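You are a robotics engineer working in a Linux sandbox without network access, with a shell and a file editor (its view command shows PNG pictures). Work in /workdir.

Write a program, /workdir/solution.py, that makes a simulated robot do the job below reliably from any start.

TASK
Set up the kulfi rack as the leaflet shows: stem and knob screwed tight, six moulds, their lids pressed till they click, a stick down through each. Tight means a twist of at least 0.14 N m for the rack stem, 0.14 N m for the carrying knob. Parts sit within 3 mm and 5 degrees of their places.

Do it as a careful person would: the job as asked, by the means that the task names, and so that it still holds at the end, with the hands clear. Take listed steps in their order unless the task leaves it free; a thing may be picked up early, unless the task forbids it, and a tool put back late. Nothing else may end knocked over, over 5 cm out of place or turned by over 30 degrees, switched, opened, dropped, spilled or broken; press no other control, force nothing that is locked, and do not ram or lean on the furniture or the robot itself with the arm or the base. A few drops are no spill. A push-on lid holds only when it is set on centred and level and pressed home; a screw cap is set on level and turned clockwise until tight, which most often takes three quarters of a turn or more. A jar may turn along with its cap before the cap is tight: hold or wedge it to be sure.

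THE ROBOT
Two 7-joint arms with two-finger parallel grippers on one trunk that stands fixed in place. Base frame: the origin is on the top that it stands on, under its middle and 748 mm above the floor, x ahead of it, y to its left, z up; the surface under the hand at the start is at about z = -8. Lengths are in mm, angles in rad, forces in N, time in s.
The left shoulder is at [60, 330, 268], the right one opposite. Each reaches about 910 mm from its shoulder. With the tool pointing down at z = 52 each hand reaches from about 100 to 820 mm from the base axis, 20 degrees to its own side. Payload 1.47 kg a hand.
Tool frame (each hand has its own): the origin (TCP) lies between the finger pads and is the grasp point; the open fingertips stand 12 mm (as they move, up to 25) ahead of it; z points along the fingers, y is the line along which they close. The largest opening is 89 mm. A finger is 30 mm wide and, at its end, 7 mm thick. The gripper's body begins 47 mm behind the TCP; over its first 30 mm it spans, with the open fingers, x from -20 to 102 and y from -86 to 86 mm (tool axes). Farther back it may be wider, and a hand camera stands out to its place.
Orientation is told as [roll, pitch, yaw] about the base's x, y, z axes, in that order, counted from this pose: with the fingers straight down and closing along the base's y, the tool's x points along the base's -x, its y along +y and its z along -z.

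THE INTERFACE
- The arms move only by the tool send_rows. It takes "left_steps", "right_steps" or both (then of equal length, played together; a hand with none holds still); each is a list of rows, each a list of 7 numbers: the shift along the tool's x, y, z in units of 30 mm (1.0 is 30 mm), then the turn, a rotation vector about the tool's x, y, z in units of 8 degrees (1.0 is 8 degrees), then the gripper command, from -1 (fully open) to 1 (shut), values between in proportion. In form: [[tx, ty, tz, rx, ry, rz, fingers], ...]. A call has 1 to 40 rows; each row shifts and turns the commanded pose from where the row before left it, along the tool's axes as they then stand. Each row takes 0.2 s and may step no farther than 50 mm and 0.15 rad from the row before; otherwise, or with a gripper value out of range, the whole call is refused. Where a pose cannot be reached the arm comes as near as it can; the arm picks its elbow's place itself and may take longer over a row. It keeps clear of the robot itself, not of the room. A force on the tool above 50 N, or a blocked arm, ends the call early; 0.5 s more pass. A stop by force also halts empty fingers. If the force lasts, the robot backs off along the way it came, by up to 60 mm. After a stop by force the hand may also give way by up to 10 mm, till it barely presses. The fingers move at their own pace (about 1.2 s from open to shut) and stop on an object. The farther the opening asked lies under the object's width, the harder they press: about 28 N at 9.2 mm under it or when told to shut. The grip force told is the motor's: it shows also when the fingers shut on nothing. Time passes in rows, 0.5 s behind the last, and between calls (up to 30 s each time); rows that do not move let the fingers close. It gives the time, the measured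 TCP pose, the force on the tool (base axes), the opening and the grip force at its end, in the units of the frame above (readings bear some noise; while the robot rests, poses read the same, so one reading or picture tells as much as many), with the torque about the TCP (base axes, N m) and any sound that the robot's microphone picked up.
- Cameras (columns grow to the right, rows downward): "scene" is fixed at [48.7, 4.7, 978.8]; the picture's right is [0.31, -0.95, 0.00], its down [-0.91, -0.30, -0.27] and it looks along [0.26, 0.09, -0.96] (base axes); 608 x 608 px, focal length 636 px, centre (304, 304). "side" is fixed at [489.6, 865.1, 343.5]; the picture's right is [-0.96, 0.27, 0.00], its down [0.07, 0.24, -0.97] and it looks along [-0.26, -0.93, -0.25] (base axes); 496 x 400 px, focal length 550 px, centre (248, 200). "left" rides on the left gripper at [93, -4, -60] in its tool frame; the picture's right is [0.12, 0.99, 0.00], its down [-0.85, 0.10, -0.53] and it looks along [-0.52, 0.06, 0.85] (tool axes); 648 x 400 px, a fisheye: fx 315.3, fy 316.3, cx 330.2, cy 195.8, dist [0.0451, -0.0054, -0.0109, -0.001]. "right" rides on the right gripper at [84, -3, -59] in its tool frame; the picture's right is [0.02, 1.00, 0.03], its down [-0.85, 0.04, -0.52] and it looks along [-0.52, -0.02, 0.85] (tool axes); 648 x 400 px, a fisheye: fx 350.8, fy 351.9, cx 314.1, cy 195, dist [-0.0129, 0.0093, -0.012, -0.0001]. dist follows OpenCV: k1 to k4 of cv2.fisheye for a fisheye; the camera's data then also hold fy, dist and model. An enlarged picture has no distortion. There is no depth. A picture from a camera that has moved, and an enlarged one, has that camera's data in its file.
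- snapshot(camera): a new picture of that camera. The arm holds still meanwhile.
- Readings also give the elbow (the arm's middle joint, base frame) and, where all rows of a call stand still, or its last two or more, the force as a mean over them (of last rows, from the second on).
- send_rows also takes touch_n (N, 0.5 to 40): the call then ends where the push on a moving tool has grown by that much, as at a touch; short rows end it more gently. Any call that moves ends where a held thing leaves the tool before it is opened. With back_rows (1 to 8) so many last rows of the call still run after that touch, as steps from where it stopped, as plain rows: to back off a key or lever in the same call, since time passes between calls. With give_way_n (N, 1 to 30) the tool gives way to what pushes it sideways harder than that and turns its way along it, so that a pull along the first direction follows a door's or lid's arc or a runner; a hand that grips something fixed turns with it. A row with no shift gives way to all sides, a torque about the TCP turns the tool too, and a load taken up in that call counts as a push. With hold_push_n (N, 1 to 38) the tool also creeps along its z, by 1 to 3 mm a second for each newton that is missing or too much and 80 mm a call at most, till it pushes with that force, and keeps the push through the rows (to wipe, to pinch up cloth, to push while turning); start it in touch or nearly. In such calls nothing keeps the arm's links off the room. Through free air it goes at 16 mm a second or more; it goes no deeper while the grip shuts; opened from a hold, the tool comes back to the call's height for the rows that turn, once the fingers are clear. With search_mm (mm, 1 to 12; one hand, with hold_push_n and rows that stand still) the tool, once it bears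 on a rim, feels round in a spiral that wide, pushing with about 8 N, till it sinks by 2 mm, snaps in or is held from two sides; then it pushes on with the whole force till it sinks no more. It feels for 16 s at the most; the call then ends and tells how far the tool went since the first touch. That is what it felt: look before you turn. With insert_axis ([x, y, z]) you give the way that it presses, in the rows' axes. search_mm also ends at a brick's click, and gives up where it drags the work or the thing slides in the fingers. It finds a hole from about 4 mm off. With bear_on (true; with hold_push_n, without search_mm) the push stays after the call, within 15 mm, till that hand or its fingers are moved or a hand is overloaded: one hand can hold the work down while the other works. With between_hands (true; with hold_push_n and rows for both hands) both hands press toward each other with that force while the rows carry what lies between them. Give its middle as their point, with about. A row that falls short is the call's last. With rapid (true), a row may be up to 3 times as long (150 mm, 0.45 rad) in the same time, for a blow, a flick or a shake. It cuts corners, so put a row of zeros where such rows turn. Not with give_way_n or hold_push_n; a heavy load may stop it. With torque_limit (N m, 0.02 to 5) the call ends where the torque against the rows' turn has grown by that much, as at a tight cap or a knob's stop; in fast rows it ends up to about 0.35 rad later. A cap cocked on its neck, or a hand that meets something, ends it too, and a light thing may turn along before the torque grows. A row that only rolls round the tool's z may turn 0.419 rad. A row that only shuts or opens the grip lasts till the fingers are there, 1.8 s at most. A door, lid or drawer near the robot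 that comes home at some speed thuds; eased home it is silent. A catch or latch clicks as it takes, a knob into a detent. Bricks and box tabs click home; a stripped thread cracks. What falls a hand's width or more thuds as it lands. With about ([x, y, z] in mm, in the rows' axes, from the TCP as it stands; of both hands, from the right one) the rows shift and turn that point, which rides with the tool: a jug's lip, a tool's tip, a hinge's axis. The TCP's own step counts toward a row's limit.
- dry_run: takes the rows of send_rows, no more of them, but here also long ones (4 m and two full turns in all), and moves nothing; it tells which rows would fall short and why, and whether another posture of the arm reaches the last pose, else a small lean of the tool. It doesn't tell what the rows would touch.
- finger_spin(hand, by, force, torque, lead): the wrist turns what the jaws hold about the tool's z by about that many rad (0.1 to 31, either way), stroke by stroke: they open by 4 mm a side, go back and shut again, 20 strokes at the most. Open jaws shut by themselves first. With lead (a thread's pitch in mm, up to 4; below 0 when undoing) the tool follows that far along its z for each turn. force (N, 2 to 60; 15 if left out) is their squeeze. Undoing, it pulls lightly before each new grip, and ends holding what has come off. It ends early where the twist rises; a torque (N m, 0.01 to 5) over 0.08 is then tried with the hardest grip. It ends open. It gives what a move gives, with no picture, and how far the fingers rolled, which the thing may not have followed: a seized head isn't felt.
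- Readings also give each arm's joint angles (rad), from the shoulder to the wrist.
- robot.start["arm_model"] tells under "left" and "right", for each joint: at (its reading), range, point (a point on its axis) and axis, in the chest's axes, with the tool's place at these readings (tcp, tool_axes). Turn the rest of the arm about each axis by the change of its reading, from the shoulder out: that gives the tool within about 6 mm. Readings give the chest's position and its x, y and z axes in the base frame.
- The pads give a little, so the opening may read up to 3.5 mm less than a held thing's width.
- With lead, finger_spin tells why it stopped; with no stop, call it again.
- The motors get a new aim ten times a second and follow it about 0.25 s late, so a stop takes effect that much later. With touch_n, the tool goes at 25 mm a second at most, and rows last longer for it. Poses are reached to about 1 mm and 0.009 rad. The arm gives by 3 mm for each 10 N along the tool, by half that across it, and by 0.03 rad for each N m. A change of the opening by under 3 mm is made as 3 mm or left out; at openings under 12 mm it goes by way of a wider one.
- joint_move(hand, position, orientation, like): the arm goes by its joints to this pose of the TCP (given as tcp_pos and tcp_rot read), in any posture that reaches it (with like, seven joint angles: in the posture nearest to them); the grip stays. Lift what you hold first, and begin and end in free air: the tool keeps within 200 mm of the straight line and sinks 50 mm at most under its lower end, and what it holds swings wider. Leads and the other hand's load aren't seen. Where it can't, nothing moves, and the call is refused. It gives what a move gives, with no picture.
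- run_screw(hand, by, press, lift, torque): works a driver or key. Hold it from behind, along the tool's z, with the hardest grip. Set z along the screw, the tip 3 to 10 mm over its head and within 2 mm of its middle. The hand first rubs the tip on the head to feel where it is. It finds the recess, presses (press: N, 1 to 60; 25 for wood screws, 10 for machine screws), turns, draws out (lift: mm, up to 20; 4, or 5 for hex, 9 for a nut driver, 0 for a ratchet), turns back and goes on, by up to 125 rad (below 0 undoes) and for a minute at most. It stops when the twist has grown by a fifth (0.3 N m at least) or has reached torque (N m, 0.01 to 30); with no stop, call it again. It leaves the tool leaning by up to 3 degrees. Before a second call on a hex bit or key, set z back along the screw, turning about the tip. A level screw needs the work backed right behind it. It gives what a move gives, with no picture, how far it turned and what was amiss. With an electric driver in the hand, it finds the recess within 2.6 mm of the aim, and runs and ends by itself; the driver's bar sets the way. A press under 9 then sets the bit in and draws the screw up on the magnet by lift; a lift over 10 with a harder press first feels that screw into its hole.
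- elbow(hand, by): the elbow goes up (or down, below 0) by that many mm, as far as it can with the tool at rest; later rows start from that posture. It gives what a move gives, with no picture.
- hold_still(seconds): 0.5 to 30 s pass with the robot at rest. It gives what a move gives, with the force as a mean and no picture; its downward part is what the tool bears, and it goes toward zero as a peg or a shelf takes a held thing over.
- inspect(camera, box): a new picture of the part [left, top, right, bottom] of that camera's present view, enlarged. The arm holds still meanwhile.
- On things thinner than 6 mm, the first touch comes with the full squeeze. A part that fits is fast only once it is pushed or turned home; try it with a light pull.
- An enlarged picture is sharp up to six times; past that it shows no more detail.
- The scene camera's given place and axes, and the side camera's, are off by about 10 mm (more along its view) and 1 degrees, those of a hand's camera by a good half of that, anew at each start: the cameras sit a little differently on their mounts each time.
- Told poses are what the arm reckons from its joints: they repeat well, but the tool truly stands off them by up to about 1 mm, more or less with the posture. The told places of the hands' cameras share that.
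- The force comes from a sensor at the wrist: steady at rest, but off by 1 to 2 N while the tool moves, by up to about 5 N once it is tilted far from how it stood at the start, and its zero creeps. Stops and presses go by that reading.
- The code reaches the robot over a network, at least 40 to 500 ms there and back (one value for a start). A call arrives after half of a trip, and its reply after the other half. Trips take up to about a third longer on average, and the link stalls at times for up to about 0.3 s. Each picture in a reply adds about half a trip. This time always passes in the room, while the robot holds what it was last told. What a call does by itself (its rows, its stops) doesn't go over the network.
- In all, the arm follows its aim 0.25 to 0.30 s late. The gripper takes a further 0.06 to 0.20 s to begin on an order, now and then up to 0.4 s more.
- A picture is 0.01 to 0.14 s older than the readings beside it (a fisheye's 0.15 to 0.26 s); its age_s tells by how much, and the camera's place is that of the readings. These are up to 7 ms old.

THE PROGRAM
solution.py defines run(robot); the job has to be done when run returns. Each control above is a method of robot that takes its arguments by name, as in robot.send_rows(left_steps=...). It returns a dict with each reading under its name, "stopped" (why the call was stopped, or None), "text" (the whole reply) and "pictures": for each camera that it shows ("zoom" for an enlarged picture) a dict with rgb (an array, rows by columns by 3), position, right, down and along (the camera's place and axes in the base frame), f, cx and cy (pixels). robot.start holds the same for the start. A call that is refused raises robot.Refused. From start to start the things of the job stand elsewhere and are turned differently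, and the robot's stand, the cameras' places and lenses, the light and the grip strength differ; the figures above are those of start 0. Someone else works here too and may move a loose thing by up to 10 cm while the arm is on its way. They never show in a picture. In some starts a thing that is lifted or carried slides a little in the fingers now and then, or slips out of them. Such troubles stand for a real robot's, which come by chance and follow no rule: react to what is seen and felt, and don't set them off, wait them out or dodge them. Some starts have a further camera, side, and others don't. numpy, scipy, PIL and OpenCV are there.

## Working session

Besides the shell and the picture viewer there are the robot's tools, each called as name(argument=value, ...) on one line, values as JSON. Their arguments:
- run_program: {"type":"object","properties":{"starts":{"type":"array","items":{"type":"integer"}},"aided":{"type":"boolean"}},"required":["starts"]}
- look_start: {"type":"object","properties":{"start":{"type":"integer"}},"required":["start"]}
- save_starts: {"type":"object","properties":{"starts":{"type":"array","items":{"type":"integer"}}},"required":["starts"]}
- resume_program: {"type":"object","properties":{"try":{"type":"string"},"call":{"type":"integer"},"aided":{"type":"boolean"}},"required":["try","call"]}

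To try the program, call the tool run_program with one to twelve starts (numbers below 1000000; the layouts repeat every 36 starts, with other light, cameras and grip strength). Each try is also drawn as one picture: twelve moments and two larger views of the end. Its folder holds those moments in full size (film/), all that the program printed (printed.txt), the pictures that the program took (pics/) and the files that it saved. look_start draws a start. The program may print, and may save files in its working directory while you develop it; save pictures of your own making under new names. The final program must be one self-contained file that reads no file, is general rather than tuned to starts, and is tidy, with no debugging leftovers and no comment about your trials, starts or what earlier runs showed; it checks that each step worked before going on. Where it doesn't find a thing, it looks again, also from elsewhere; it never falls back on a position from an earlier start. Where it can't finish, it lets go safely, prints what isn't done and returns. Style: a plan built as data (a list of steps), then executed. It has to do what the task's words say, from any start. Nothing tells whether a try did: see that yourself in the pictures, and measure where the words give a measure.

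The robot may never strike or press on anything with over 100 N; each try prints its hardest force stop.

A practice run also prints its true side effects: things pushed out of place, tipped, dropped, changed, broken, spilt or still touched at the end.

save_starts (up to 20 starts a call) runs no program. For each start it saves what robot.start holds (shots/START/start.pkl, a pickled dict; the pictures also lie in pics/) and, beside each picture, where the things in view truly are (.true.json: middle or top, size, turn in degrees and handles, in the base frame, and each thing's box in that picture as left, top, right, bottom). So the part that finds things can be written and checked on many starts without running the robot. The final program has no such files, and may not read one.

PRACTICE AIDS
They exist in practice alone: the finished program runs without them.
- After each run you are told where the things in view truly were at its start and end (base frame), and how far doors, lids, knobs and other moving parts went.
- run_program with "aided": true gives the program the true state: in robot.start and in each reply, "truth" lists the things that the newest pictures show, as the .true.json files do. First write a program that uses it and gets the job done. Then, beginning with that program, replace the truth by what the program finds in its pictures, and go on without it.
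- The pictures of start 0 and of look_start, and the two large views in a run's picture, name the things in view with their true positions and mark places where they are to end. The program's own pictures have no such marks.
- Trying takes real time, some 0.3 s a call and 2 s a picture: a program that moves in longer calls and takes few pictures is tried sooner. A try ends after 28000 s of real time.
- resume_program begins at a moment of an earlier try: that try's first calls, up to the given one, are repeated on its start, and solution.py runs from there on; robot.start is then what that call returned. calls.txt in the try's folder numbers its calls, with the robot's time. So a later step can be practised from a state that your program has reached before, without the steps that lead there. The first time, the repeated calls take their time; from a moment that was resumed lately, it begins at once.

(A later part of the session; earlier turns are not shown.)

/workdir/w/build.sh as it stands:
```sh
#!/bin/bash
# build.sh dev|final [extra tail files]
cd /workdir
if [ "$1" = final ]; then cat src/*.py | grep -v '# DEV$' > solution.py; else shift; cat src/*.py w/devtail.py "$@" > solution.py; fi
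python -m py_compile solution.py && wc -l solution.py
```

resume_program(try="025_start100", call=117, aided=true)

```text
start 100: the program ran to its end; ended at 444 s after 178 calls; force stops 0; side effects: none; picture: runs/026_start100/film.png
truly, at the start (base frame, mm): mould rack middle [314.0, 54.0, 29.0], turned -102.0 degrees; kulfi mould middle [116.0, 3.0, 29.0], turned 113.0 degrees; bamboo stick middle [520.0, 18.0, 65.0], turned 96.0 degrees; kulfi mould middle [295.0, 236.0, 37.0], turned -94.0 degrees; bamboo stick middle [518.0, 59.0, 65.0], turned 96.0 degrees; kulfi mould middle [246.0, 364.0, 37.0], turned -134.0 degrees; bamboo stick middle [514.0, 103.0, 65.0], turned 96.0 degrees; kulfi mould middle [168.0, 79.0, 29.0], turned 128.0 degrees; bamboo stick middle [511.0, 152.0, 65.0], turned 97.0 degrees; kulfi mould middle [381.0, 195.0, 37.0], turned 22.0 degrees; bamboo stick middle [502.0, 195.0, 65.0], turned 96.0 degrees; kulfi mould middle [490.0, 365.0, 37.0], turned 49.0 degrees; bamboo stick middle [497.0, 236.0, 65.0], turned 96.0 degrees; rack stem middle [501.0, -68.0, 56.0], turned 148.0 degrees; carrying knob middle [524.0, -151.0, 14.0], turned -95.0 degrees; mould lid middle [156.0, -97.0, -1.0], turned 104.0 degrees
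truly, at the end (base frame, mm): mould rack middle [317.0, 56.0, 29.0], turned -99.0 degrees; kulfi mould middle [116.0, 3.0, 29.0], turned 113.0 degrees; bamboo stick middle [519.0, 18.0, 65.0], turned 96.0 degrees; kulfi mould middle [296.0, 237.0, 37.0], turned -94.0 degrees; bamboo stick middle [520.0, 59.0, 65.0], turned 96.0 degrees; kulfi mould middle [246.0, 364.0, 37.0], turned -134.0 degrees; bamboo stick middle [516.0, 103.0, 65.0], turned 96.0 degrees; kulfi mould middle [168.0, 79.0, 29.0], turned 128.0 degrees; bamboo stick middle [511.0, 152.0, 65.0], turned 97.0 degrees; kulfi mould middle [382.0, 195.0, 37.0], turned 22.0 degrees; bamboo stick middle [502.0, 196.0, 65.0], turned 96.0 degrees; kulfi mould middle [490.0, 365.0, 37.0], turned 49.0 degrees; bamboo stick middle [497.0, 236.0, 65.0], turned 96.0 degrees; rack stem middle [317.0, 56.0, 101.0], turned -133.0 degrees; carrying knob middle [317.0, 56.0, 160.0], turned -1.0 degrees; mould lid middle [156.0, -97.0, -1.0], turned 104.0 degrees
d one
  stop     hand   12.0 twist -0.06 Fz  1.0 {'mould rack': (-99.0, -2.0), 'rack stem': (-133.0, 47.0), 'carrying knob': (-1.0, 144.0)}
  open     hand   12.0 twist  0.00 Fz  0.1 {'mould rack': (-99.0, -2.0), 'rack stem': (-133.0, 47.0), 'carrying knob': (-1.0, 144.0)}
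   rack [318.2  56.2  -0.2] [ 0.1 -0.1 21.6] share 0.73
   examine knob [317.8  55.9 161.1] tilt 0.1 moved [-0.1  0.   0.2] share 0.87 True
== [screw the knob tight] call 295 sim 442 real 451 cpu 11
The kulfi rack is set up.
```

```bash
cd /workdir && grep -v '^\s*$' runs/026_start100/printed.txt | sed -e "s/'mould rack'/R/; s/'rack stem'/S/; s/'carrying knob'/K/" | awk '/right after/{r=$3; next}{print $0, (r!=""?"(right after " r ")":""); r=""}' | cut -c1-170
```

```text
   examine stem [314.9  53.4 104.9] tilt 0.1 moved [ 0.6 -0.4  2.6] share 0.78 True 
  #140 t=259.4 send_rows ['stopped in row 6 (right hand): the torque grew by the amount asked; the commanded pose is now the measured one'] 
  snug     hand   -0.0 twist -0.05 Fz  1.7 {R: (-96.0, -2.0), S: (-129.0, 47.0), K: (-95.0, -2.0)} 
  open     hand   -0.1 twist -0.00 Fz  0.3 {R: (-96.0, -2.0), S: (-129.0, 47.0), K: (-95.0, -2.0)} 
  grip     hand    0.3 twist -0.04 Fz  0.5 {R: (-96.0, -2.0), S: (-129.0, 47.0), K: (-95.0, -2.0)} 
  push     hand    0.3 twist -0.04 Fz  8.7 {R: (-96.0, -2.0), S: (-129.0, 47.0), K: (-95.0, -2.0)} 
  ramp     hand    2.3 twist  0.23 Fz  8.2 {R: (-97.0, -2.0), S: (-131.0, 47.0), K: (-95.0, -2.0)} (right after 0.23)
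  ramp     hand    5.3 twist  0.31 Fz  7.6 {R: (-97.0, -2.0), S: (-134.0, 47.0), K: (-95.0, -2.0)} (right after 0.31)
  undo     hand    4.3 twist -0.23 Fz  6.9 {R: (-97.0, -2.0), S: (-133.0, 47.0), K: (-95.0, -2.0)} (right after -0.23)
  undo     hand    2.1 twist -0.24 Fz  6.9 {R: (-97.0, -2.0), S: (-132.0, 47.0), K: (-95.0, -2.0)} (right after -0.24)
  undo     hand   -0.5 twist -0.24 Fz  7.0 {R: (-97.0, -2.0), S: (-130.0, 47.0), K: (-95.0, -2.0)} (right after -0.24)
  undo     hand   -2.9 twist -0.20 Fz  7.0 {R: (-97.0, -2.0), S: (-128.0, 47.0), K: (-95.0, -2.0)} (right after -0.20)
  undo     hand   -4.9 twist -0.22 Fz  6.8 {R: (-97.0, -2.0), S: (-126.0, 47.0), K: (-95.0, -2.0)} (right after -0.22)
  undo     hand   -7.5 twist -0.21 Fz  7.1 {R: (-97.0, -2.0), S: (-124.0, 47.0), K: (-95.0, -2.0)} (right after -0.21)
  undo     hand   -9.7 twist -0.19 Fz  7.1 {R: (-97.0, -2.0), S: (-122.0, 47.0), K: (-95.0, -2.0)} (right after -0.19)
  undo     hand  -12.0 twist -0.17 Fz  6.7 {R: (-97.0, -2.0), S: (-120.0, 47.0), K: (-95.0, -2.0)} (right after -0.17)
  undo     hand  -14.5 twist -0.15 Fz  7.1 {R: (-97.0, -2.0), S: (-117.0, 47.0), K: (-95.0, -2.0)} (right after -0.15)
  undo     hand  -16.7 twist -0.12 Fz  6.7 {R: (-97.0, -2.0), S: (-115.0, 47.0), K: (-95.0, -2.0)} (right after -0.12)
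  undo     hand  -18.9 twist -0.10 Fz  7.7 {R: (-97.0, -2.0), S: (-113.0, 47.0), K: (-95.0, -2.0)} (right after -0.10)
  undo     hand  -21.4 twist -0.08 Fz  8.1 {R: (-97.0, -2.0), S: (-111.0, 47.0), K: (-95.0, -2.0)} (right after -0.08)
  #177 t=286.5 send_rows ['stopped in row 10 (right hand): the torque grew by the amount asked; the commanded pose is now the measured one'] 
stopped in row 10 (right hand): the torque grew by the amount asked; the commanded pose is now the measured one 
  stop     hand   -3.7 twist -0.16 Fz  0.7 {R: (-96.0, -2.0), S: (-128.0, 47.0), K: (-95.0, -2.0)} 
  open     hand   -3.7 twist  0.00 Fz  0.1 {R: (-96.0, -2.0), S: (-128.0, 47.0), K: (-95.0, -2.0)} 
   rack [316.   54.5  -0. ] [-0.1 -0.1 23.9] share 0.80 
   examine stem [316.   54.8 102.1] tilt 0.1 moved [ 0.2  0.2 -0.4] share 0.75 True 
== [screw the stem tight] call 185 sim 292 real 182 cpu 4 
  pick right [ 521.4 -151.8   34.4] lean 0.26 open 49 
   examine knob [ 524.  -151.1   15.7] tilt 0.2 moved [-1.2  0.8  0.5] share 0.87 True 
   rack [315.7  54.8  -0.1] [-0.1 -0.1 23.9] share 0.80 
   held foot [ 0.2 -0.   0.1] turn 0.0 share 0.72 
   host [ 0.1 -0.1 -0. ] share 0.70 
   rests at 5.6 [-0.3  0.   1. ] 
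   examine knob [315.4  54.5 167. ] tilt 0.2 moved [-0.1 -0.5  6. ] share 0.86 True 
== [set the knob on] call 206 sim 322 real 211 cpu 8 
   examine knob [315.8  54.9 166.9] tilt 0.1 moved [ 0.3 -0.1  5.8] share 0.92 True 
  #238 t=402.4 send_rows ['stopped in row 10 (right hand): the torque grew by the amount asked; the commanded pose is now the measured one'] 
  snug     hand   -0.0 twist -0.17 Fz  0.9 {R: (-95.0, -2.0), S: (-127.0, 47.0), K: (10.0, 144.0)} 
  open     hand   -0.4 twist  0.01 Fz  0.1 {R: (-95.0, -2.0), S: (-127.0, 47.0), K: (10.0, 144.0)} 
  grip     hand   -0.0 twist  0.00 Fz  0.3 {R: (-95.0, -2.0), S: (-127.0, 47.0), K: (10.0, 144.0)} 
  push     hand   -0.1 twist  0.03 Fz  8.0 {R: (-95.0, -2.0), S: (-127.0, 47.0), K: (10.0, 144.0)} 
  ramp     hand    2.4 twist  0.22 Fz  7.5 {R: (-96.0, -2.0), S: (-127.0, 47.0), K: (7.0, 144.0)} (right after 0.22)
  ramp     hand    5.3 twist  0.15 Fz  7.6 {R: (-96.0, -2.0), S: (-128.0, 47.0), K: (5.0, 144.0)} (right after 0.15)
  ramp     hand    8.1 twist  0.23 Fz  7.2 {R: (-96.0, -2.0), S: (-129.0, 47.0), K: (3.0, 144.0)} (right after 0.23)
  ramp     hand   11.1 twist  0.24 Fz  6.7 {R: (-96.0, -2.0), S: (-130.0, 47.0), K: (0.0, 144.0)} (right after 0.24)
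  ramp     hand   13.8 twist  0.25 Fz  6.4 {R: (-96.0, -2.0), S: (-131.0, 47.0), K: (-2.0, 144.0)} (right after 0.25)
  ramp     hand   16.8 twist  0.08 Fz  5.3 {R: (-96.0, -2.0), S: (-133.0, 47.0), K: (-5.0, 144.0)} (right after 0.08)
  ramp     hand   19.5 twist  0.28 Fz  4.9 {R: (-98.0, -2.0), S: (-135.0, 47.0), K: (-8.0, 144.0)} (right after 0.28)
  ramp     hand   22.0 twist  0.32 Fz  5.5 {R: (-100.0, -2.0), S: (-137.0, 47.0), K: (-10.0, 144.0)} (right after 0.32)
  undo     hand   21.0 twist -0.09 Fz  6.0 {R: (-100.0, -2.0), S: (-137.0, 47.0), K: (-9.0, 144.0)} (right after -0.09)
  undo     hand   18.6 twist -0.19 Fz  5.4 {R: (-99.0, -2.0), S: (-135.0, 47.0), K: (-7.0, 144.0)} (right after -0.19)
  undo     hand   16.3 twist -0.16 Fz  5.9 {R: (-99.0, -2.0), S: (-135.0, 47.0), K: (-5.0, 144.0)} (right after -0.16)
  undo     hand   14.2 twist -0.15 Fz  5.6 {R: (-99.0, -2.0), S: (-134.0, 47.0), K: (-3.0, 144.0)} (right after -0.15)
  undo     hand   11.9 twist -0.19 Fz  5.9 {R: (-99.0, -2.0), S: (-133.0, 47.0), K: (-1.0, 144.0)} (right after -0.19)
  undo     hand    9.7 twist -0.23 Fz  5.9 {R: (-99.0, -2.0), S: (-132.0, 47.0), K: (2.0, 144.0)} (right after -0.23)
  undo     hand    7.5 twist -0.21 Fz  6.2 {R: (-99.0, -2.0), S: (-132.0, 47.0), K: (4.0, 144.0)} (right after -0.21)
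  undo     hand    5.3 twist -0.20 Fz  5.4 {R: (-99.0, -2.0), S: (-132.0, 47.0), K: (6.0, 144.0)} (right after -0.20)
  undo     hand    2.7 twist -0.18 Fz  5.7 {R: (-99.0, -2.0), S: (-132.0, 47.0), K: (8.0, 144.0)} (right after -0.18)
  undo     hand    0.4 twist -0.16 Fz  6.2 {R: (-99.0, -2.0), S: (-132.0, 47.0), K: (11.0, 144.0)} (right after -0.16)
  undo     hand   -2.0 twist -0.14 Fz  6.0 {R: (-99.0, -2.0), S: (-132.0, 47.0), K: (13.0, 144.0)} (right after -0.14)
  undo     hand   -4.3 twist -0.11 Fz  5.5 {R: (-99.0, -2.0), S: (-132.0, 47.0), K: (15.0, 144.0)} (right after -0.11)
  #287 t=436.4 send_rows ['stopped in row 9 (right hand): the torque grew by the amount asked; the commanded pose is now the measured one'] 
stopped in row 9 (right hand): the torque grew by the amount asked; the commanded pose is now the measured one 
  stop     hand   12.0 twist -0.06 Fz  1.0 {R: (-99.0, -2.0), S: (-133.0, 47.0), K: (-1.0, 144.0)} 
  open     hand   12.0 twist  0.00 Fz  0.1 {R: (-99.0, -2.0), S: (-133.0, 47.0), K: (-1.0, 144.0)} 
   rack [318.2  56.2  -0.2] [ 0.1 -0.1 21.6] share 0.73 
   examine knob [317.8  55.9 161.1] tilt 0.1 moved [-0.1  0.   0.2] share 0.87 True 
== [screw the knob tight] call 295 sim 442 real 451 cpu 11 
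The kulfi rack is set up. 
```

```bash
cd /workdir && grep -il 'crack' runs/*/printed.txt | wc -l; w/build.sh dev
```

```text
0
2328 solution.py
```

run_program(starts=[112,115,117,120,123,198,134,138,140,141,129,119])

```text
start 112: the program ran to its end; ended at 866 s after 391 calls; force stops 0; side effects: none; picture: runs/027_start112/film.png
truly, at the start (base frame, mm): mould rack middle [295.0, 20.0, 36.0], turned -81.0 degrees; kulfi mould middle [293.0, 298.0, 45.0], turned -60.0 degrees; bamboo stick middle [495.0, -8.0, 76.0], turned 97.0 degrees; kulfi mould middle [120.0, 152.0, 37.0], turned 68.0 degrees; bamboo stick middle [489.0, 40.0, 76.0], turned 97.0 degrees; kulfi mould middle [115.0, 55.0, 37.0], turned 72.0 degrees; bamboo stick middle [483.0, 89.0, 76.0], turned 97.0 degrees; kulfi mould middle [271.0, 196.0, 45.0], turned -134.0 degrees; bamboo stick middle [477.0, 138.0, 76.0], turned 97.0 degrees; kulfi mould middle [365.0, 223.0, 45.0], turned -35.0 degrees; bamboo stick middle [471.0, 187.0, 76.0], turned 97.0 degrees; kulfi mould middle [545.0, 304.0, 15.0], turned 92.0 degrees; bamboo stick middle [465.0, 236.0, 76.0], turned 97.0 degrees; rack stem middle [500.0, -73.0, 66.0], turned -148.0 degrees; carrying knob middle [423.0, 42.0, 20.0], turned -68.0 degrees; mould lid middle [104.0, -174.0, 3.0], turned 143.0 degrees
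truly, at the end (base frame, mm): mould rack middle [298.0, 20.0, 36.0], turned -80.0 degrees; kulfi mould middle [311.0, -48.0, 50.0], turned -37.0 degrees; bamboo stick middle [495.0, -9.0, 76.0], turned 97.0 degrees; kulfi mould middle [245.0, -25.0, 50.0], turned -47.0 degrees; bamboo stick middle [489.0, 40.0, 76.0], turned 97.0 degrees; kulfi mould middle [286.0, 89.0, 50.0], turned -144.0 degrees; bamboo stick middle [483.0, 89.0, 76.0], turned 97.0 degrees; kulfi mould middle [351.0, 65.0, 50.0], turned -81.0 degrees; bamboo stick middle [477.0, 138.0, 76.0], turned 97.0 degrees; kulfi mould middle [233.0, 44.0, 50.0], turned 127.0 degrees; bamboo stick middle [472.0, 187.0, 76.0], turned 97.0 degrees; kulfi mould middle [545.0, 304.0, 15.0], turned 92.0 degrees; bamboo stick middle [466.0, 236.0, 76.0], turned 97.0 degrees; rack stem middle [298.0, 20.0, 116.0], turned 135.0 degrees; carrying knob middle [298.0, 20.0, 181.0], turned 69.0 degrees; mould lid middle [104.0, -174.0, 3.0], turned 143.0 degrees
put mould 6 in: no mould can be reached
== [put the held part down] call 390 sim 830 real 1720 cpu 404
== [take the hands clear] call 391 sim 866 real 1735 cpu 404
Not done: put mould 6 in; set lid 1 on; click lid 1 home; set lid 2 on; click lid 2 home; set lid 3 on; click lid 3 home; set lid 4 on; click lid 4 home; set lid 5 on; click lid 5 home; set lid 6 on; click lid 6 home; put stick 1 in; put stick 2 in; put stick 3 in; put stick 4 in; put stick 5 in; put stick 6 in; take the hands clear

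start 115: the program ran to its end; ended at 1417 s after 747 calls; force stops 0; side effects: none; picture: runs/027_start115/film.png
truly, at the start (base frame, mm): mould rack middle [247.0, -113.0, 36.0], turned 53.0 degrees; kulfi mould middle [207.0, 61.0, 44.0], turned 106.0 degrees; bamboo stick middle [484.0, -58.0, 72.0], turned 102.0 degrees; kulfi mould middle [155.0, 199.0, 44.0], turned -159.0 degrees; bamboo stick middle [475.0, -14.0, 72.0], turned 102.0 degrees; kulfi mould middle [209.0, 181.0, 44.0], turned 6.0 degrees; bamboo stick middle [461.0, 29.0, 72.0], turned 108.0 degrees; kulfi mould middle [97.0, 64.0, 17.0], turned 117.0 degrees; bamboo stick middle [456.0, 73.0, 72.0], turned 102.0 degrees; kulfi mould middle [381.0, 64.0, 44.0], turned -171.0 degrees; bamboo stick middle [443.0, 115.0, 72.0], turned 101.0 degrees; kulfi mould middle [269.0, 167.0, 44.0], turned -35.0 degrees; bamboo stick middle [438.0, 161.0, 72.0], turned 102.0 degrees; rack stem middle [511.0, -184.0, 63.0], turned 139.0 degrees; carrying knob middle [437.0, -125.0, 21.0], turned -64.0 degrees; mould lid middle [254.0, -419.0, 11.0], turned 16.0 degrees
truly, at the end (base frame, mm): mould rack middle [250.0, -110.0, 36.0], turned 66.0 degrees; kulfi mould middle [275.0, -54.0, 49.0], turned -159.0 degrees; bamboo stick middle [274.0, -55.0, 77.0], turned 129.0 degrees; kulfi mould middle [286.0, -160.0, 49.0], turned -167.0 degrees; bamboo stick middle [214.0, -60.0, 77.0], turned 166.0 degrees; kulfi mould middle [224.0, -167.0, 49.0], turned -31.0 degrees; bamboo stick middle [188.0, -117.0, 77.0], turned 52.0 degrees; kulfi mould middle [310.0, -105.0, 49.0], turned 87.0 degrees; bamboo stick middle [225.0, -167.0, 77.0], turned 126.0 degrees; kulfi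 mould middle [214.0, -60.0, 49.0], turned -159.0 degrees; bamboo stick middle [286.0, -160.0, 77.0], turned 166.0 degrees; kulfi mould middle [188.0, -116.0, 49.0], turned -105.0 degrees; bamboo stick middle [310.0, -105.0, 77.0], turned 155.0 degrees; rack stem middle [250.0, -110.0, 107.0], turned -169.0 degrees; carrying knob middle [250.0, -110.0, 166.0], turned 13.0 degrees; mould lid middle [310.0, -105.0, 89.0], turned -26.0 degrees
en 18
   examine stick [438.3 160.8  71.6] tilt 4.0 moved [ 4.8  6.5 -0.2] share 0.70 True
   rack [ 249.6 -110.6    6.3] [-0.  0. 66.] share 0.46
   held foot [-0.9 -0.1  0.5] turn 0.6 share 0.77
   host [-0.7 -1.  -0. ] share 0.74
   rests at -0.4 [-0.2  0.2  1.3]
   examine stick [ 310.3 -104.7   76.5] tilt 0.4 moved [-0.8 -0.5  0. ] share 0.70 True
== [put stick 6 in] call 746 sim 1411 real 2122 cpu 303
== [take the hands clear] call 747 sim 1416 real 2125 cpu 303
The kulfi rack is set up.

start 117: the program ran to its end; ended at 1392 s after 698 calls; force stops 0; side effects: none; picture: runs/027_start117/film.png
truly, at the start (base frame, mm): mould rack middle [324.0, -99.0, 32.0], turned -72.0 degrees; kulfi mould middle [209.0, 140.0, 39.0], turned 144.0 degrees; bamboo stick middle [518.0, -69.0, 68.0], turned 106.0 degrees; kulfi mould middle [299.0, 74.0, 39.0], turned -179.0 degrees; bamboo stick middle [511.0, -24.0, 68.0], turned 106.0 degrees; kulfi mould middle [178.0, -31.0, 32.0], turned 39.0 degrees; bamboo stick middle [499.0, 20.0, 68.0], turned 106.0 degrees; kulfi mould middle [183.0, 226.0, 39.0], turned -117.0 degrees; bamboo stick middle [486.0, 64.0, 68.0], turned 106.0 degrees; kulfi mould middle [421.0, -11.0, 39.0], turned -60.0 degrees; bamboo stick middle [474.0, 107.0, 68.0], turned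 106.0 degrees; kulfi mould middle [430.0, 217.0, 39.0], turned 102.0 degrees; bamboo stick middle [462.0, 151.0, 68.0], turned 106.0 degrees; rack stem middle [521.0, -149.0, 59.0], turned 86.0 degrees; carrying knob middle [541.0, -221.0, 16.0], turned 118.0 degrees; mould lid middle [232.0, 72.0, 8.0], turned 115.0 degrees
truly, at the end (base frame, mm): mould rack middle [327.0, -101.0, 32.0], turned -64.0 degrees; kulfi mould middle [264.0, -97.0, 44.0], turned 115.0 degrees; bamboo stick middle [363.0, -47.0, 73.0], turned 146.0 degrees; kulfi mould middle [300.0, -43.0, 44.0], turned 1.0 degrees; bamboo stick middle [300.0, -43.0, 73.0], turned 52.0 degrees; kulfi mould middle [390.0, -106.0, 44.0], turned -65.0 degrees; bamboo stick middle [265.0, -97.0, 73.0], turned 76.0 degrees; kulfi mould middle [355.0, -157.0, 44.0], turned -124.0 degrees; bamboo stick middle [292.0, -152.0, 73.0], turned 25.0 degrees; kulfi mould middle [363.0, -48.0, 44.0], turned -19.0 degrees; bamboo stick middle [355.0, -157.0, 73.0], turned 74.0 degrees; kulfi mould middle [292.0, -152.0, 44.0], turned -167.0 degrees; bamboo stick middle [391.0, -106.0, 73.0], turned 105.0 degrees; rack stem middle [327.0, -101.0, 105.0], turned 171.0 degrees; carrying knob middle [327.0, -101.0, 165.0], turned -116.0 degrees; mould lid middle [264.0, -97.0, 85.0], turned 3.0 degrees
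 19
   examine stick [462.4 150.7  68.1] tilt 3.3 moved [ 6.7 -3.  -0.2] share 0.69 True
   rack [ 326.  -101.     0.8] [ 0.1  0.1 55.8] share 0.42
   held foot [-0.4  0.5 -0. ] turn 0.3 share 0.76
   host [ 0.2 -1.1 -0. ] share 0.73
   rests at 0.3 [-0.6  1.2  3.9]
   examine stick [ 389.1 -105.8   72.6] tilt 0.4 moved [-0.2 -0.6  0. ] share 0.66 True
== [put stick 6 in] call 693 sim 1381 real 1881 cpu 213
== [take the hands clear] call 698 sim 1392 real 1887 cpu 213
The kulfi rack is set up.

start 120: the program ran to its end; ended at 1450 s after 799 calls; force stops 0; side effects: none; picture: runs/027_start120/film.png
truly, at the start (base frame, mm): mould rack middle [242.0, -173.0, 36.0], turned -13.0 degrees; kulfi mould middle [221.0, 12.0, 44.0], turned -108.0 degrees; bamboo stick middle [478.0, -189.0, 76.0], turned 99.0 degrees; kulfi mould middle [155.0, 54.0, 44.0], turned -21.0 degrees; bamboo stick middle [470.0, -140.0, 76.0], turned 99.0 degrees; kulfi mould middle [66.0, -190.0, 37.0], turned -119.0 degrees; bamboo stick middle [462.0, -87.0, 76.0], turned 121.0 degrees; kulfi mould middle [228.0, 107.0, 44.0], turned -176.0 degrees; bamboo stick middle [456.0, -41.0, 76.0], turned 99.0 degrees; kulfi mould middle [385.0, -197.0, 44.0], turned -30.0 degrees; bamboo stick middle [446.0, 6.0, 76.0], turned 99.0 degrees; kulfi mould middle [337.0, 115.0, 44.0], turned 56.0 degrees; bamboo stick middle [435.0, 57.0, 76.0], turned 101.0 degrees; rack stem middle [493.0, -287.0, 66.0], turned -38.0 degrees; carrying knob middle [406.0, -117.0, 19.0], turned 6.0 degrees; mould lid middle [88.0, -437.0, 3.0], turned 165.0 degrees
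truly, at the end (base frame, mm): mould rack middle [244.0, -171.0, 36.0], turned -12.0 degrees; kulfi mould middle [178.0, -157.0, 50.0], turned 140.0 degrees; bamboo stick middle [178.0, -157.0, 81.0], turned 147.0 degrees; kulfi mould middle [198.0, -222.0, 50.0], turned -42.0 degrees; bamboo stick middle [290.0, -120.0, 81.0], turned 126.0 degrees; kulfi mould middle [223.0, -105.0, 50.0], turned -10.0 degrees; bamboo stick middle [223.0, -105.0, 81.0], turned -151.0 degrees; kulfi mould middle [264.0, -237.0, 50.0], turned -160.0 degrees; bamboo stick middle [198.0, -223.0, 81.0], turned 0.0 degrees; kulfi mould middle [291.0, -119.0, 50.0], turned -72.0 degrees; bamboo stick middle [264.0, -236.0, 81.0], turned 98.0 degrees; kulfi mould middle [312.0, -185.0, 50.0], turned 97.0 degrees; bamboo stick middle [311.0, -186.0, 81.0], turned 129.0 degrees; rack stem middle [244.0, -171.0, 116.0], turned -142.0 degrees; carrying knob middle [244.0, -171.0, 181.0], turned -132.0 degrees; mould lid middle [312.0, -185.0, 95.0], turned -128.0 degrees
 19
   examine stick [434.2  57.   75.6] tilt 2.5 moved [-5.8 -0.7 -0.1] share 0.73 True
   rack [ 243.6 -170.6    3. ] [ 0.1  0.3 47.9] share 0.45
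   held foot [ 0.9 -0.  -0.3] turn 0.3 share 0.77
   host [ 0.2 -0.   0. ] share 0.65
   rests at 0.1 [-0.5  0.3  1.2]
   examine stick [ 311.2 -185.1   81.1] tilt 0.2 moved [-0.4 -0.4  0. ] share 0.74 True
== [put stick 6 in] call 773 sim 1441 real 2015 cpu 239
== [take the hands clear] call 777 sim 1450 real 2020 cpu 239
The kulfi rack is set up.

start 123: the program ran to its end; ended at 1229 s after 661 calls; force stops 0; side effects: none; picture: runs/027_start123/film.png
truly, at the start (base frame, mm): mould rack middle [198.0, 58.0, 30.0], turned -91.0 degrees; kulfi mould middle [260.0, 221.0, 40.0], turned 161.0 degrees; bamboo stick middle [507.0, -23.0, 68.0], turned 78.0 degrees; kulfi mould middle [324.0, 243.0, 40.0], turned 162.0 degrees; bamboo stick middle [520.0, 21.0, 68.0], turned 78.0 degrees; kulfi mould middle [396.0, 145.0, 40.0], turned 169.0 degrees; bamboo stick middle [526.0, 66.0, 68.0], turned 78.0 degrees; kulfi mould middle [336.0, 355.0, 40.0], turned -143.0 degrees; bamboo stick middle [535.0, 111.0, 68.0], turned 78.0 degrees; kulfi mould middle [457.0, 109.0, 40.0], turned -31.0 degrees; bamboo stick middle [549.0, 154.0, 68.0], turned 78.0 degrees; kulfi mould middle [408.0, 327.0, 40.0], turned 153.0 degrees; bamboo stick middle [554.0, 200.0, 68.0], turned 78.0 degrees; rack stem middle [501.0, -116.0, 60.0], turned -53.0 degrees; carrying knob middle [383.0, -107.0, 17.0], turned -146.0 degrees; mould lid middle [286.0, -109.0, 9.0], turned 29.0 degrees
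truly, at the end (base frame, mm): mould rack middle [292.0, 56.0, 32.0], turned -96.0 degrees; kulfi mould middle [299.0, 120.0, 45.0], turned -94.0 degrees; bamboo stick middle [298.0, 119.0, 73.0], turned 62.0 degrees; kulfi mould middle [234.0, 30.0, 45.0], turned -174.0 degrees; bamboo stick middle [350.0, 82.0, 73.0], turned 135.0 degrees; kulfi mould middle [350.0, 82.0, 45.0], turned -88.0 degrees; bamboo stick middle [241.0, 94.0, 73.0], turned 103.0 degrees; kulfi mould middle [344.0, 19.0, 45.0], turned -91.0 degrees; bamboo stick middle [234.0, 30.0, 73.0], turned -176.0 degrees; kulfi mould middle [241.0, 94.0, 45.0], turned 15.0 degrees; bamboo stick middle [285.0, -8.0, 73.0], turned -110.0 degrees; kulfi mould middle [285.0, -7.0, 45.0], turned -135.0 degrees; bamboo stick middle [343.0, 19.0, 73.0], turned -106.0 degrees; rack stem middle [292.0, 56.0, 105.0], turned 111.0 degrees; carrying knob middle [292.0, 56.0, 165.0], turned -127.0 degrees; mould lid middle [350.0, 82.0, 86.0], turned 31.0 degrees
0.26 open 19
   examine stick [553.3 199.6  68.3] tilt 3.6 moved [-7.  -3.6 -0.2] share 0.71 True
   rack [292.2  56.4   1.1] [-0.1 -0.  24. ] share 0.49
   held foot [ 1.4 -0.1 -0.7] turn 0.7 share 0.62
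   host [ 0.1 -0.  -0. ] share 0.68
   rests at 0.5 [0.4 0.1 0.9]
   examine stick [343.2  18.8  73.4] tilt 0.4 moved [-0.5 -0.8  0. ] share 0.68 True
== [put stick 6 in] call 660 sim 1223 real 1744 cpu 184
== [take the hands clear] call 661 sim 1228 real 1746 cpu 184
The kulfi rack is set up.

start 198: the program ran to its end; ended at 1496 s after 822 calls; force stops 0; side effects: none; picture: runs/027_start198/film.png
truly, at the start (base frame, mm): mould rack middle [204.0, 94.0, 28.0], turned 81.0 degrees; kulfi mould middle [314.0, 346.0, 37.0], turned 36.0 degrees; bamboo stick middle [512.0, 61.0, 66.0], turned 83.0 degrees; kulfi mould middle [224.0, 460.0, 29.0], turned 112.0 degrees; bamboo stick middle [518.0, 106.0, 66.0], turned 83.0 degrees; kulfi mould middle [207.0, 346.0, 29.0], turned -39.0 degrees; bamboo stick middle [524.0, 151.0, 66.0], turned 83.0 degrees; kulfi mould middle [186.0, 220.0, 9.0], turned 88.0 degrees; bamboo stick middle [529.0, 196.0, 66.0], turned 83.0 degrees; kulfi mould middle [462.0, 170.0, 37.0], turned -121.0 degrees; bamboo stick middle [535.0, 241.0, 66.0], turned 83.0 degrees; kulfi mould middle [377.0, 391.0, 37.0], turned 130.0 degrees; bamboo stick middle [541.0, 286.0, 66.0], turned 83.0 degrees; rack stem middle [517.0, -46.0, 57.0], turned 38.0 degrees; carrying knob middle [517.0, -115.0, 14.0], turned 176.0 degrees; mould lid middle [234.0, -120.0, 6.0], turned 166.0 degrees
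truly, at the end (base frame, mm): mould rack middle [290.0, 94.0, 29.0], turned 82.0 degrees; kulfi mould middle [300.0, 156.0, 42.0], turned 121.0 degrees; bamboo stick middle [348.0, 117.0, 71.0], turned 78.0 degrees; kulfi mould middle [281.0, 32.0, 42.0], turned 18.0 degrees; bamboo stick middle [299.0, 157.0, 71.0], turned 30.0 degrees; kulfi mould middle [239.0, 133.0, 42.0], turned 173.0 degrees; bamboo stick middle [239.0, 134.0, 71.0], turned -174.0 degrees; kulfi mould middle [339.0, 54.0, 42.0], turned -30.0 degrees; bamboo stick middle [231.0, 71.0, 71.0], turned 153.0 degrees; kulfi mould middle [348.0, 116.0, 42.0], turned 32.0 degrees; bamboo stick middle [281.0, 31.0, 71.0], turned 49.0 degrees; kulfi mould middle [231.0, 71.0, 42.0], turned 47.0 degrees; bamboo stick middle [340.0, 54.0, 71.0], turned 60.0 degrees; rack stem middle [290.0, 94.0, 102.0], turned -118.0 degrees; carrying knob middle [290.0, 94.0, 162.0], turned -85.0 degrees; mould lid middle [231.0, 71.0, 83.0], turned -63.0 degrees
0 open 19
   examine stick [540.7 286.4  65.3] tilt 3.0 moved [-6.6  1.1 -0.1] share 0.72 True
   rack [290.1  94.2  -2.2] [-0.1 -0.1 21.5] share 0.52
   held foot [-0.9  0.4 -0.7] turn 0.6 share 0.79
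   host [-0.6  0.1  0.1] share 0.69
   rests at 0.6 [ 0.3 -0.7  0.1]
   examine stick [339.7  55.   70. ] tilt 0.2 moved [ 0.1 -0.   0. ] share 0.63 True
== [put stick 6 in] call 818 sim 1489 real 2155 cpu 340
== [take the hands clear] call 821 sim 1496 real 2158 cpu 340
The kulfi rack is set up.

start 134: the program ran to its end; ended at 1751 s after 872 calls; force stops 0; side effects: none; picture: runs/027_start134/film.png
truly, at the start (base frame, mm): mould rack middle [323.0, 48.0, 29.0], turned -94.0 degrees; kulfi mould middle [118.0, 92.0, 29.0], turned 43.0 degrees; bamboo stick middle [550.0, 244.0, 64.0], turned -97.0 degrees; kulfi mould middle [220.0, 359.0, 9.0], turned -92.0 degrees; bamboo stick middle [540.0, 202.0, 64.0], turned -97.0 degrees; kulfi mould middle [347.0, 262.0, 37.0], turned -39.0 degrees; bamboo stick middle [535.0, 159.0, 64.0], turned -97.0 degrees; kulfi mould middle [211.0, 299.0, 10.0], turned -101.0 degrees; bamboo stick middle [530.0, 116.0, 64.0], turned -97.0 degrees; kulfi mould middle [421.0, 213.0, 37.0], turned 134.0 degrees; bamboo stick middle [524.0, 73.0, 64.0], turned -97.0 degrees; kulfi mould middle [470.0, 344.0, 37.0], turned -165.0 degrees; bamboo stick middle [519.0, 30.0, 64.0], turned -97.0 degrees; rack stem middle [491.0, -95.0, 55.0], turned 55.0 degrees; carrying knob middle [430.0, 111.0, 15.0], turned 89.0 degrees; mould lid middle [189.0, 164.0, -1.0], turned 14.0 degrees
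truly, at the end (base frame, mm): mould rack middle [327.0, 47.0, 29.0], turned -82.0 degrees; kulfi mould middle [318.0, 106.0, 41.0], turned -168.0 degrees; bamboo stick middle [383.0, 24.0, 69.0], turned 178.0 degrees; kulfi mould middle [382.0, 24.0, 41.0], turned -128.0 degrees; bamboo stick middle [335.0, -14.0, 69.0], turned -133.0 degrees; kulfi mould middle [271.0, 69.0, 41.0], turned 167.0 degrees; bamboo stick middle [280.0, 11.0, 69.0], turned -172.0 degrees; kulfi mould middle [335.0, -13.0, 41.0], turned -173.0 degrees; bamboo stick middle [271.0, 70.0, 69.0], turned -100.0 degrees; kulfi mould middle [374.0, 84.0, 41.0], turned -79.0 degrees; bamboo stick middle [318.0, 107.0, 69.0], turned -146.0 degrees; kulfi mould middle [280.0, 11.0, 41.0], turned -168.0 degrees; bamboo stick middle [374.0, 83.0, 69.0], turned -106.0 degrees; rack stem middle [327.0, 47.0, 99.0], turned 74.0 degrees; carrying knob middle [327.0, 47.0, 156.0], turned 125.0 degrees; mould lid middle [318.0, 106.0, 81.0], turned 52.0 degrees
0 open 18
   examine stick [549.  245.3  64.6] tilt 3.9 moved [ 4.4  5.1 -0.2] share 0.71 True
   rack [326.6  47.2  -0.4] [ 0.   0.  38.1] share 0.50
   held foot [-0.7  0.7 -0.2] turn 0.5 share 0.83
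   host [ 0.1 -0.2  0. ] share 0.77
   rests at 1.0 [-0.4 -0.2 -1.1]
   examine stick [382.3  24.5  68.3] tilt 0.6 moved [-0.5 -0.9  0. ] share 0.66 True
== [put stick 6 in] call 871 sim 1747 real 2516 cpu 539
== [take the hands clear] call 872 sim 1751 real 2518 cpu 539
The kulfi rack is set up.

start 138: the program ran to its end; ended at 1250 s after 678 calls; force stops 0; side effects: none; picture: runs/027_start138/film.png
truly, at the start (base frame, mm): mould rack middle [306.0, -52.0, 30.0], turned -96.0 degrees; kulfi mould middle [372.0, 264.0, 38.0], turned 63.0 degrees; bamboo stick middle [490.0, -97.0, 66.0], turned 71.0 degrees; kulfi mould middle [107.0, 95.0, 30.0], turned -178.0 degrees; bamboo stick middle [506.0, -59.0, 66.0], turned 71.0 degrees; kulfi mould middle [165.0, 13.0, 30.0], turned -165.0 degrees; bamboo stick middle [520.0, -17.0, 66.0], turned 71.0 degrees; kulfi mould middle [222.0, 254.0, 10.0], turned -49.0 degrees; bamboo stick middle [532.0, 27.0, 66.0], turned 71.0 degrees; kulfi mould middle [438.0, -21.0, 38.0], turned -76.0 degrees; bamboo stick middle [548.0, 73.0, 66.0], turned 71.0 degrees; kulfi mould middle [461.0, 259.0, 38.0], turned 84.0 degrees; bamboo stick middle [561.0, 112.0, 66.0], turned 71.0 degrees; rack stem middle [484.0, -186.0, 57.0], turned -140.0 degrees; carrying knob middle [494.0, -267.0, 15.0], turned -110.0 degrees; mould lid middle [195.0, -176.0, 7.0], turned 65.0 degrees
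truly, at the end (base frame, mm): mould rack middle [307.0, -51.0, 30.0], turned -97.0 degrees; kulfi mould middle [250.0, -75.0, 43.0], turned -11.0 degrees; bamboo stick middle [365.0, -27.0, 71.0], turned 114.0 degrees; kulfi mould middle [257.0, -13.0, 43.0], turned -93.0 degrees; bamboo stick middle [315.0, 13.0, 71.0], turned 21.0 degrees; kulfi mould middle [315.0, 12.0, 43.0], turned -110.0 degrees; bamboo stick middle [257.0, -12.0, 71.0], turned 53.0 degrees; kulfi mould middle [357.0, -89.0, 43.0], turned -97.0 degrees; bamboo stick middle [250.0, -74.0, 71.0], turned 87.0 degrees; kulfi mould middle [365.0, -26.0, 43.0], turned 168.0 degrees; bamboo stick middle [301.0, -113.0, 71.0], turned -9.0 degrees; kulfi mould middle [300.0, -113.0, 43.0], turned 103.0 degrees; bamboo stick middle [357.0, -89.0, 71.0], turned 43.0 degrees; rack stem middle [307.0, -51.0, 102.0], turned 159.0 degrees; carrying knob middle [307.0, -51.0, 162.0], turned 102.0 degrees; mould lid middle [315.0, 12.0, 83.0], turned -161.0 degrees
0 open 18
   examine stick [560.7 111.   66.6] tilt 3.6 moved [-6.9 -2.8 -0.2] share 0.70 True
   rack [307.6 -51.5  -1.3] [-0.1  0.1 22.8] share 0.49
   held foot [-0.3 -0.1  0.4] turn 0.4 share 0.86
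   host [-0.1 -0.2  0. ] share 0.73
   rests at 0.5 [-0.7  0.6 -0.5]
   examine stick [357.1 -89.6  70.1] tilt 0.5 moved [-0.9 -0.9  0. ] share 0.64 True
== [put stick 6 in] call 677 sim 1245 real 2025 cpu 295
== [take the hands clear] call 678 sim 1250 real 2028 cpu 295
The kulfi rack is set up.

start 140: the program ran to its end; ended at 1376 s after 662 calls; force stops 0; side effects: none; picture: runs/027_start140/film.png
truly, at the start (base frame, mm): mould rack middle [226.0, 12.0, 29.0], turned -98.0 degrees; kulfi mould middle [272.0, 146.0, 37.0], turned -45.0 degrees; bamboo stick middle [505.0, -33.0, 64.0], turned 88.0 degrees; kulfi mould middle [294.0, 305.0, 37.0], turned 111.0 degrees; bamboo stick middle [507.0, 11.0, 64.0], turned 88.0 degrees; kulfi mould middle [357.0, 211.0, 37.0], turned 154.0 degrees; bamboo stick middle [509.0, 54.0, 64.0], turned 88.0 degrees; kulfi mould middle [162.0, 186.0, 29.0], turned -47.0 degrees; bamboo stick middle [511.0, 97.0, 64.0], turned 88.0 degrees; kulfi mould middle [460.0, 151.0, 37.0], turned -176.0 degrees; bamboo stick middle [513.0, 141.0, 64.0], turned 88.0 degrees; kulfi mould middle [549.0, 236.0, 37.0], turned -7.0 degrees; bamboo stick middle [514.0, 184.0, 64.0], turned 88.0 degrees; rack stem middle [472.0, -140.0, 56.0], turned -33.0 degrees; carrying knob middle [475.0, -257.0, 15.0], turned -21.0 degrees; mould lid middle [154.0, -222.0, 3.0], turned 142.0 degrees
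truly, at the end (base frame, mm): mould rack middle [264.0, 3.0, 29.0], turned -95.0 degrees; kulfi mould middle [319.0, 28.0, 42.0], turned 156.0 degrees; bamboo stick middle [270.0, 64.0, 69.0], turned 34.0 degrees; kulfi mould middle [259.0, -57.0, 42.0], turned 121.0 degrees; bamboo stick middle [320.0, 28.0, 69.0], turned 72.0 degrees; kulfi mould middle [215.0, 38.0, 42.0], turned -175.0 degrees; bamboo stick middle [215.0, 38.0, 69.0], turned 17.0 degrees; kulfi mould middle [270.0, 64.0, 42.0], turned 54.0 degrees; bamboo stick middle [210.0, -22.0, 69.0], turned 61.0 degrees; kulfi mould middle [210.0, -22.0, 42.0], turned -118.0 degrees; bamboo stick middle [259.0, -57.0, 69.0], turned 15.0 degrees; kulfi mould middle [314.0, -32.0, 42.0], turned 103.0 degrees; bamboo stick middle [314.0, -31.0, 69.0], turned 59.0 degrees; rack stem middle [264.0, 3.0, 99.0], turned 79.0 degrees; carrying knob middle [264.0, 3.0, 157.0], turned 5.0 degrees; mould lid middle [210.0, -22.0, 81.0], turned -79.0 degrees
0.00 open 18
   examine stick [513.4 185.   63.6] tilt 4.1 moved [-8.   1.  -0.2] share 0.68 True
   rack [264.1   3.8  -1.3] [ 0.1  0.  25. ] share 0.56
   held foot [-3.2 -0.4 -0.8] turn 1.6 share 0.86
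   host [-0.  -0.1  0.1] share 0.69
   rests at 1.2 [0.2 0.4 0. ]
   examine stick [313.5 -30.9  67.6] tilt 0.2 moved [-0.5  0.5  0. ] share 0.68 True
== [put stick 6 in] call 659 sim 1367 real 1882 cpu 169
== [take the hands clear] call 662 sim 1376 real 1886 cpu 169
The kulfi rack is set up.

start 141: the program ran to its end; ended at 1495 s after 776 calls; force stops 0; side effects: none; picture: runs/027_start141/film.png
truly, at the start (base frame, mm): mould rack middle [298.0, 101.0, 38.0], turned -89.0 degrees; kulfi mould middle [105.0, 96.0, 38.0], turned -124.0 degrees; bamboo stick middle [484.0, 49.0, 74.0], turned 82.0 degrees; kulfi mould middle [228.0, 406.0, 46.0], turned -81.0 degrees; bamboo stick middle [495.0, 93.0, 74.0], turned 82.0 degrees; kulfi mould middle [325.0, 410.0, 46.0], turned 55.0 degrees; bamboo stick middle [501.0, 138.0, 74.0], turned 82.0 degrees; kulfi mould middle [41.0, 185.0, 38.0], turned -133.0 degrees; bamboo stick middle [503.0, 183.0, 74.0], turned 82.0 degrees; kulfi mould middle [383.0, 240.0, 46.0], turned 152.0 degrees; bamboo stick middle [515.0, 227.0, 74.0], turned 82.0 degrees; kulfi mould middle [504.0, 349.0, 46.0], turned -47.0 degrees; bamboo stick middle [521.0, 272.0, 74.0], turned 82.0 degrees; rack stem middle [471.0, -39.0, 65.0], turned -124.0 degrees; carrying knob middle [388.0, 18.0, 23.0], turned 44.0 degrees; mould lid middle [126.0, 179.0, 7.0], turned 30.0 degrees
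truly, at the end (base frame, mm): mould rack middle [302.0, 99.0, 38.0], turned -83.0 degrees; kulfi mould middle [293.0, 161.0, 51.0], turned -57.0 degrees; bamboo stick middle [351.0, 138.0, 79.0], turned 90.0 degrees; kulfi mould middle [252.0, 62.0, 51.0], turned 144.0 degrees; bamboo stick middle [293.0, 161.0, 79.0], turned 11.0 degrees; kulfi mould middle [360.0, 75.0, 51.0], turned -48.0 degrees; bamboo stick middle [243.0, 124.0, 79.0], turned 98.0 degrees; kulfi mould middle [244.0, 124.0, 51.0], turned 79.0 degrees; bamboo stick middle [252.0, 62.0, 79.0], turned 23.0 degrees; kulfi mould middle [351.0, 138.0, 51.0], turned 136.0 degrees; bamboo stick middle [310.0, 37.0, 79.0], turned 69.0 degrees; kulfi mould middle [310.0, 37.0, 51.0], turned -4.0 degrees; bamboo stick middle [360.0, 75.0, 79.0], turned 49.0 degrees; rack stem middle [302.0, 99.0, 111.0], turned 97.0 degrees; carrying knob middle [302.0, 99.0, 170.0], turned -72.0 degrees; mould lid middle [293.0, 161.0, 91.0], turned 161.0 degrees
an 0.13 open 19
   examine stick [510.3 273.7  73.7] tilt 2.6 moved [0.2 0.1 0.1] share 0.68 True
   rack [301.2  99.2   6.6] [ 0.   0.1 37.7] share 0.43
   held foot [ 0.3  0.4 -0.1] turn 0.0 share 0.87
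   host [ 0.4 -0.8  0. ] share 0.53
   rests at 0.4 [0.4 0.3 0.4]
   examine stick [359.4  75.   78.1] tilt 0.3 moved [ 0.  -0.7  0. ] share 0.72 True
== [put stick 6 in] call 775 sim 1490 real 2145 cpu 306
== [take the hands clear] call 776 sim 1495 real 2147 cpu 306
The kulfi rack is set up.

start 129: the program ran to its end; ended at 1287 s after 710 calls; force stops 0; side effects: none; picture: runs/027_start129/film.png
truly, at the start (base frame, mm): mould rack middle [268.0, -85.0, 28.0], turned -79.0 degrees; kulfi mould middle [97.0, 54.0, 28.0], turned 67.0 degrees; bamboo stick middle [447.0, -99.0, 62.0], turned 101.0 degrees; kulfi mould middle [191.0, 209.0, 35.0], turned 54.0 degrees; bamboo stick middle [439.0, -56.0, 62.0], turned 101.0 degrees; kulfi mould middle [77.0, -69.0, 28.0], turned 3.0 degrees; bamboo stick middle [431.0, -14.0, 62.0], turned 101.0 degrees; kulfi mould middle [187.0, 80.0, 35.0], turned -101.0 degrees; bamboo stick middle [419.0, 28.0, 62.0], turned 101.0 degrees; kulfi mould middle [277.0, 50.0, 35.0], turned 164.0 degrees; bamboo stick middle [415.0, 71.0, 62.0], turned 101.0 degrees; kulfi mould middle [403.0, 186.0, 35.0], turned 47.0 degrees; bamboo stick middle [407.0, 114.0, 62.0], turned 101.0 degrees; rack stem middle [458.0, -165.0, 54.0], turned -157.0 degrees; carrying knob middle [460.0, -282.0, 13.0], turned -55.0 degrees; mould lid middle [311.0, -393.0, 6.0], turned 59.0 degrees
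truly, at the end (base frame, mm): mould rack middle [273.0, -84.0, 28.0], turned -69.0 degrees; kulfi mould middle [235.0, -131.0, 40.0], turned -58.0 degrees; bamboo stick middle [212.0, -74.0, 67.0], turned 80.0 degrees; kulfi mould middle [294.0, -140.0, 40.0], turned 14.0 degrees; bamboo stick middle [310.0, -38.0, 67.0], turned 99.0 degrees; kulfi mould middle [213.0, -75.0, 40.0], turned -106.0 degrees; bamboo stick middle [251.0, -28.0, 67.0], turned 51.0 degrees; kulfi mould middle [252.0, -28.0, 40.0], turned -13.0 degrees; bamboo stick middle [235.0, -131.0, 67.0], turned 104.0 degrees; kulfi mould middle [311.0, -38.0, 40.0], turned 20.0 degrees; bamboo stick middle [294.0, -140.0, 67.0], turned 38.0 degrees; kulfi mould middle [332.0, -94.0, 40.0], turned -60.0 degrees; bamboo stick middle [332.0, -95.0, 67.0], turned 74.0 degrees; rack stem middle [273.0, -84.0, 97.0], turned -46.0 degrees; carrying knob middle [273.0, -84.0, 155.0], turned 57.0 degrees; mould lid middle [294.0, -140.0, 79.0], turned -173.0 degrees
0.00 open 18
   examine stick [407.6 114.2  63.3] tilt 3.3 moved [ 5.4 -4.  -0.1] share 0.71 True
   rack [272.4 -84.3  -1.9] [ 0.1  0.  50.8] share 0.48
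   held foot [ 0.8 -0.4  0.1] turn 0.2 share 0.72
   host [ 0.5 -0.4  0. ] share 0.60
   rests at 1.2 [0.3 0.3 1.3]
   examine stick [332.1 -94.3  66.7] tilt 0.5 moved [ 0.5 -0.7  0. ] share 0.73 True
== [put stick 6 in] call 705 sim 1279 real 1858 cpu 219
== [take the hands clear] call 709 sim 1287 real 1863 cpu 219
The kulfi rack is set up.

start 119: the program ran to its end; ended at 1207 s after 701 calls; force stops 0; side effects: none; picture: runs/027_start119/film.png
truly, at the start (base frame, mm): mould rack middle [213.0, -9.0, 32.0], turned 152.0 degrees; kulfi mould middle [133.0, 240.0, 32.0], turned 128.0 degrees; bamboo stick middle [483.0, -74.0, 66.0], turned 94.0 degrees; kulfi mould middle [252.0, 204.0, 39.0], turned 74.0 degrees; bamboo stick middle [483.0, -35.0, 66.0], turned 94.0 degrees; kulfi mould middle [242.0, 308.0, 39.0], turned -81.0 degrees; bamboo stick middle [482.0, 8.0, 66.0], turned 94.0 degrees; kulfi mould middle [322.0, 183.0, 39.0], turned -14.0 degrees; bamboo stick middle [475.0, 50.0, 66.0], turned 94.0 degrees; kulfi mould middle [400.0, 115.0, 39.0], turned 70.0 degrees; bamboo stick middle [472.0, 96.0, 66.0], turned 94.0 degrees; kulfi mould middle [406.0, 297.0, 39.0], turned -106.0 degrees; bamboo stick middle [469.0, 135.0, 66.0], turned 94.0 degrees; rack stem middle [469.0, -156.0, 58.0], turned 157.0 degrees; carrying knob middle [357.0, 52.0, 18.0], turned 60.0 degrees; mould lid middle [223.0, -183.0, 10.0], turned -90.0 degrees
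truly, at the end (base frame, mm): mould rack middle [235.0, -18.0, 32.0], turned 154.0 degrees; kulfi mould middle [288.0, -45.0, 44.0], turned -148.0 degrees; bamboo stick middle [186.0, -51.0, 71.0], turned 24.0 degrees; kulfi mould middle [182.0, 8.0, 44.0], turned -62.0 degrees; bamboo stick middle [231.0, 41.0, 71.0], turned 21.0 degrees; kulfi mould middle [186.0, -51.0, 44.0], turned -160.0 degrees; bamboo stick middle [283.0, 14.0, 71.0], turned 115.0 degrees; kulfi mould middle [231.0, 41.0, 44.0], turned 101.0 degrees; bamboo stick middle [182.0, 7.0, 71.0], turned 91.0 degrees; kulfi mould middle [284.0, 14.0, 44.0], turned 62.0 degrees; bamboo stick middle [239.0, -77.0, 71.0], turned 53.0 degrees; kulfi mould middle [239.0, -78.0, 44.0], turned -6.0 degrees; bamboo stick middle [288.0, -45.0, 71.0], turned 95.0 degrees; rack stem middle [235.0, -18.0, 101.0], turned -87.0 degrees; carrying knob middle [235.0, -18.0, 157.0], turned -36.0 degrees; mould lid middle [284.0, 14.0, 83.0], turned -151.0 degrees
: [-0.031, 1.103]']
  #694 t=1200.7 send_rows ['head pan, tilt: [-0.031, 1.103]']
  #695 t=1201.8 hold_still ['head pan, tilt: [-0.031, 1.103]']
   examine stick [288.1 -44.1  70.1] tilt 0.4 moved [-0.6  0.4  0. ] share 0.66 True
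== [put stick 6 in] call 696 sim 1202 real 1745 cpu 189
  #697 t=1206.0 joint_move ['head pan, tilt: [-0.031, 1.103]']
  #698 t=1207.0 send_rows ['head pan, tilt: [-0.031, 1.103]']
== [take the hands clear] call 698 sim 1207 real 1748 cpu 190
The kulfi rack is set up.
```

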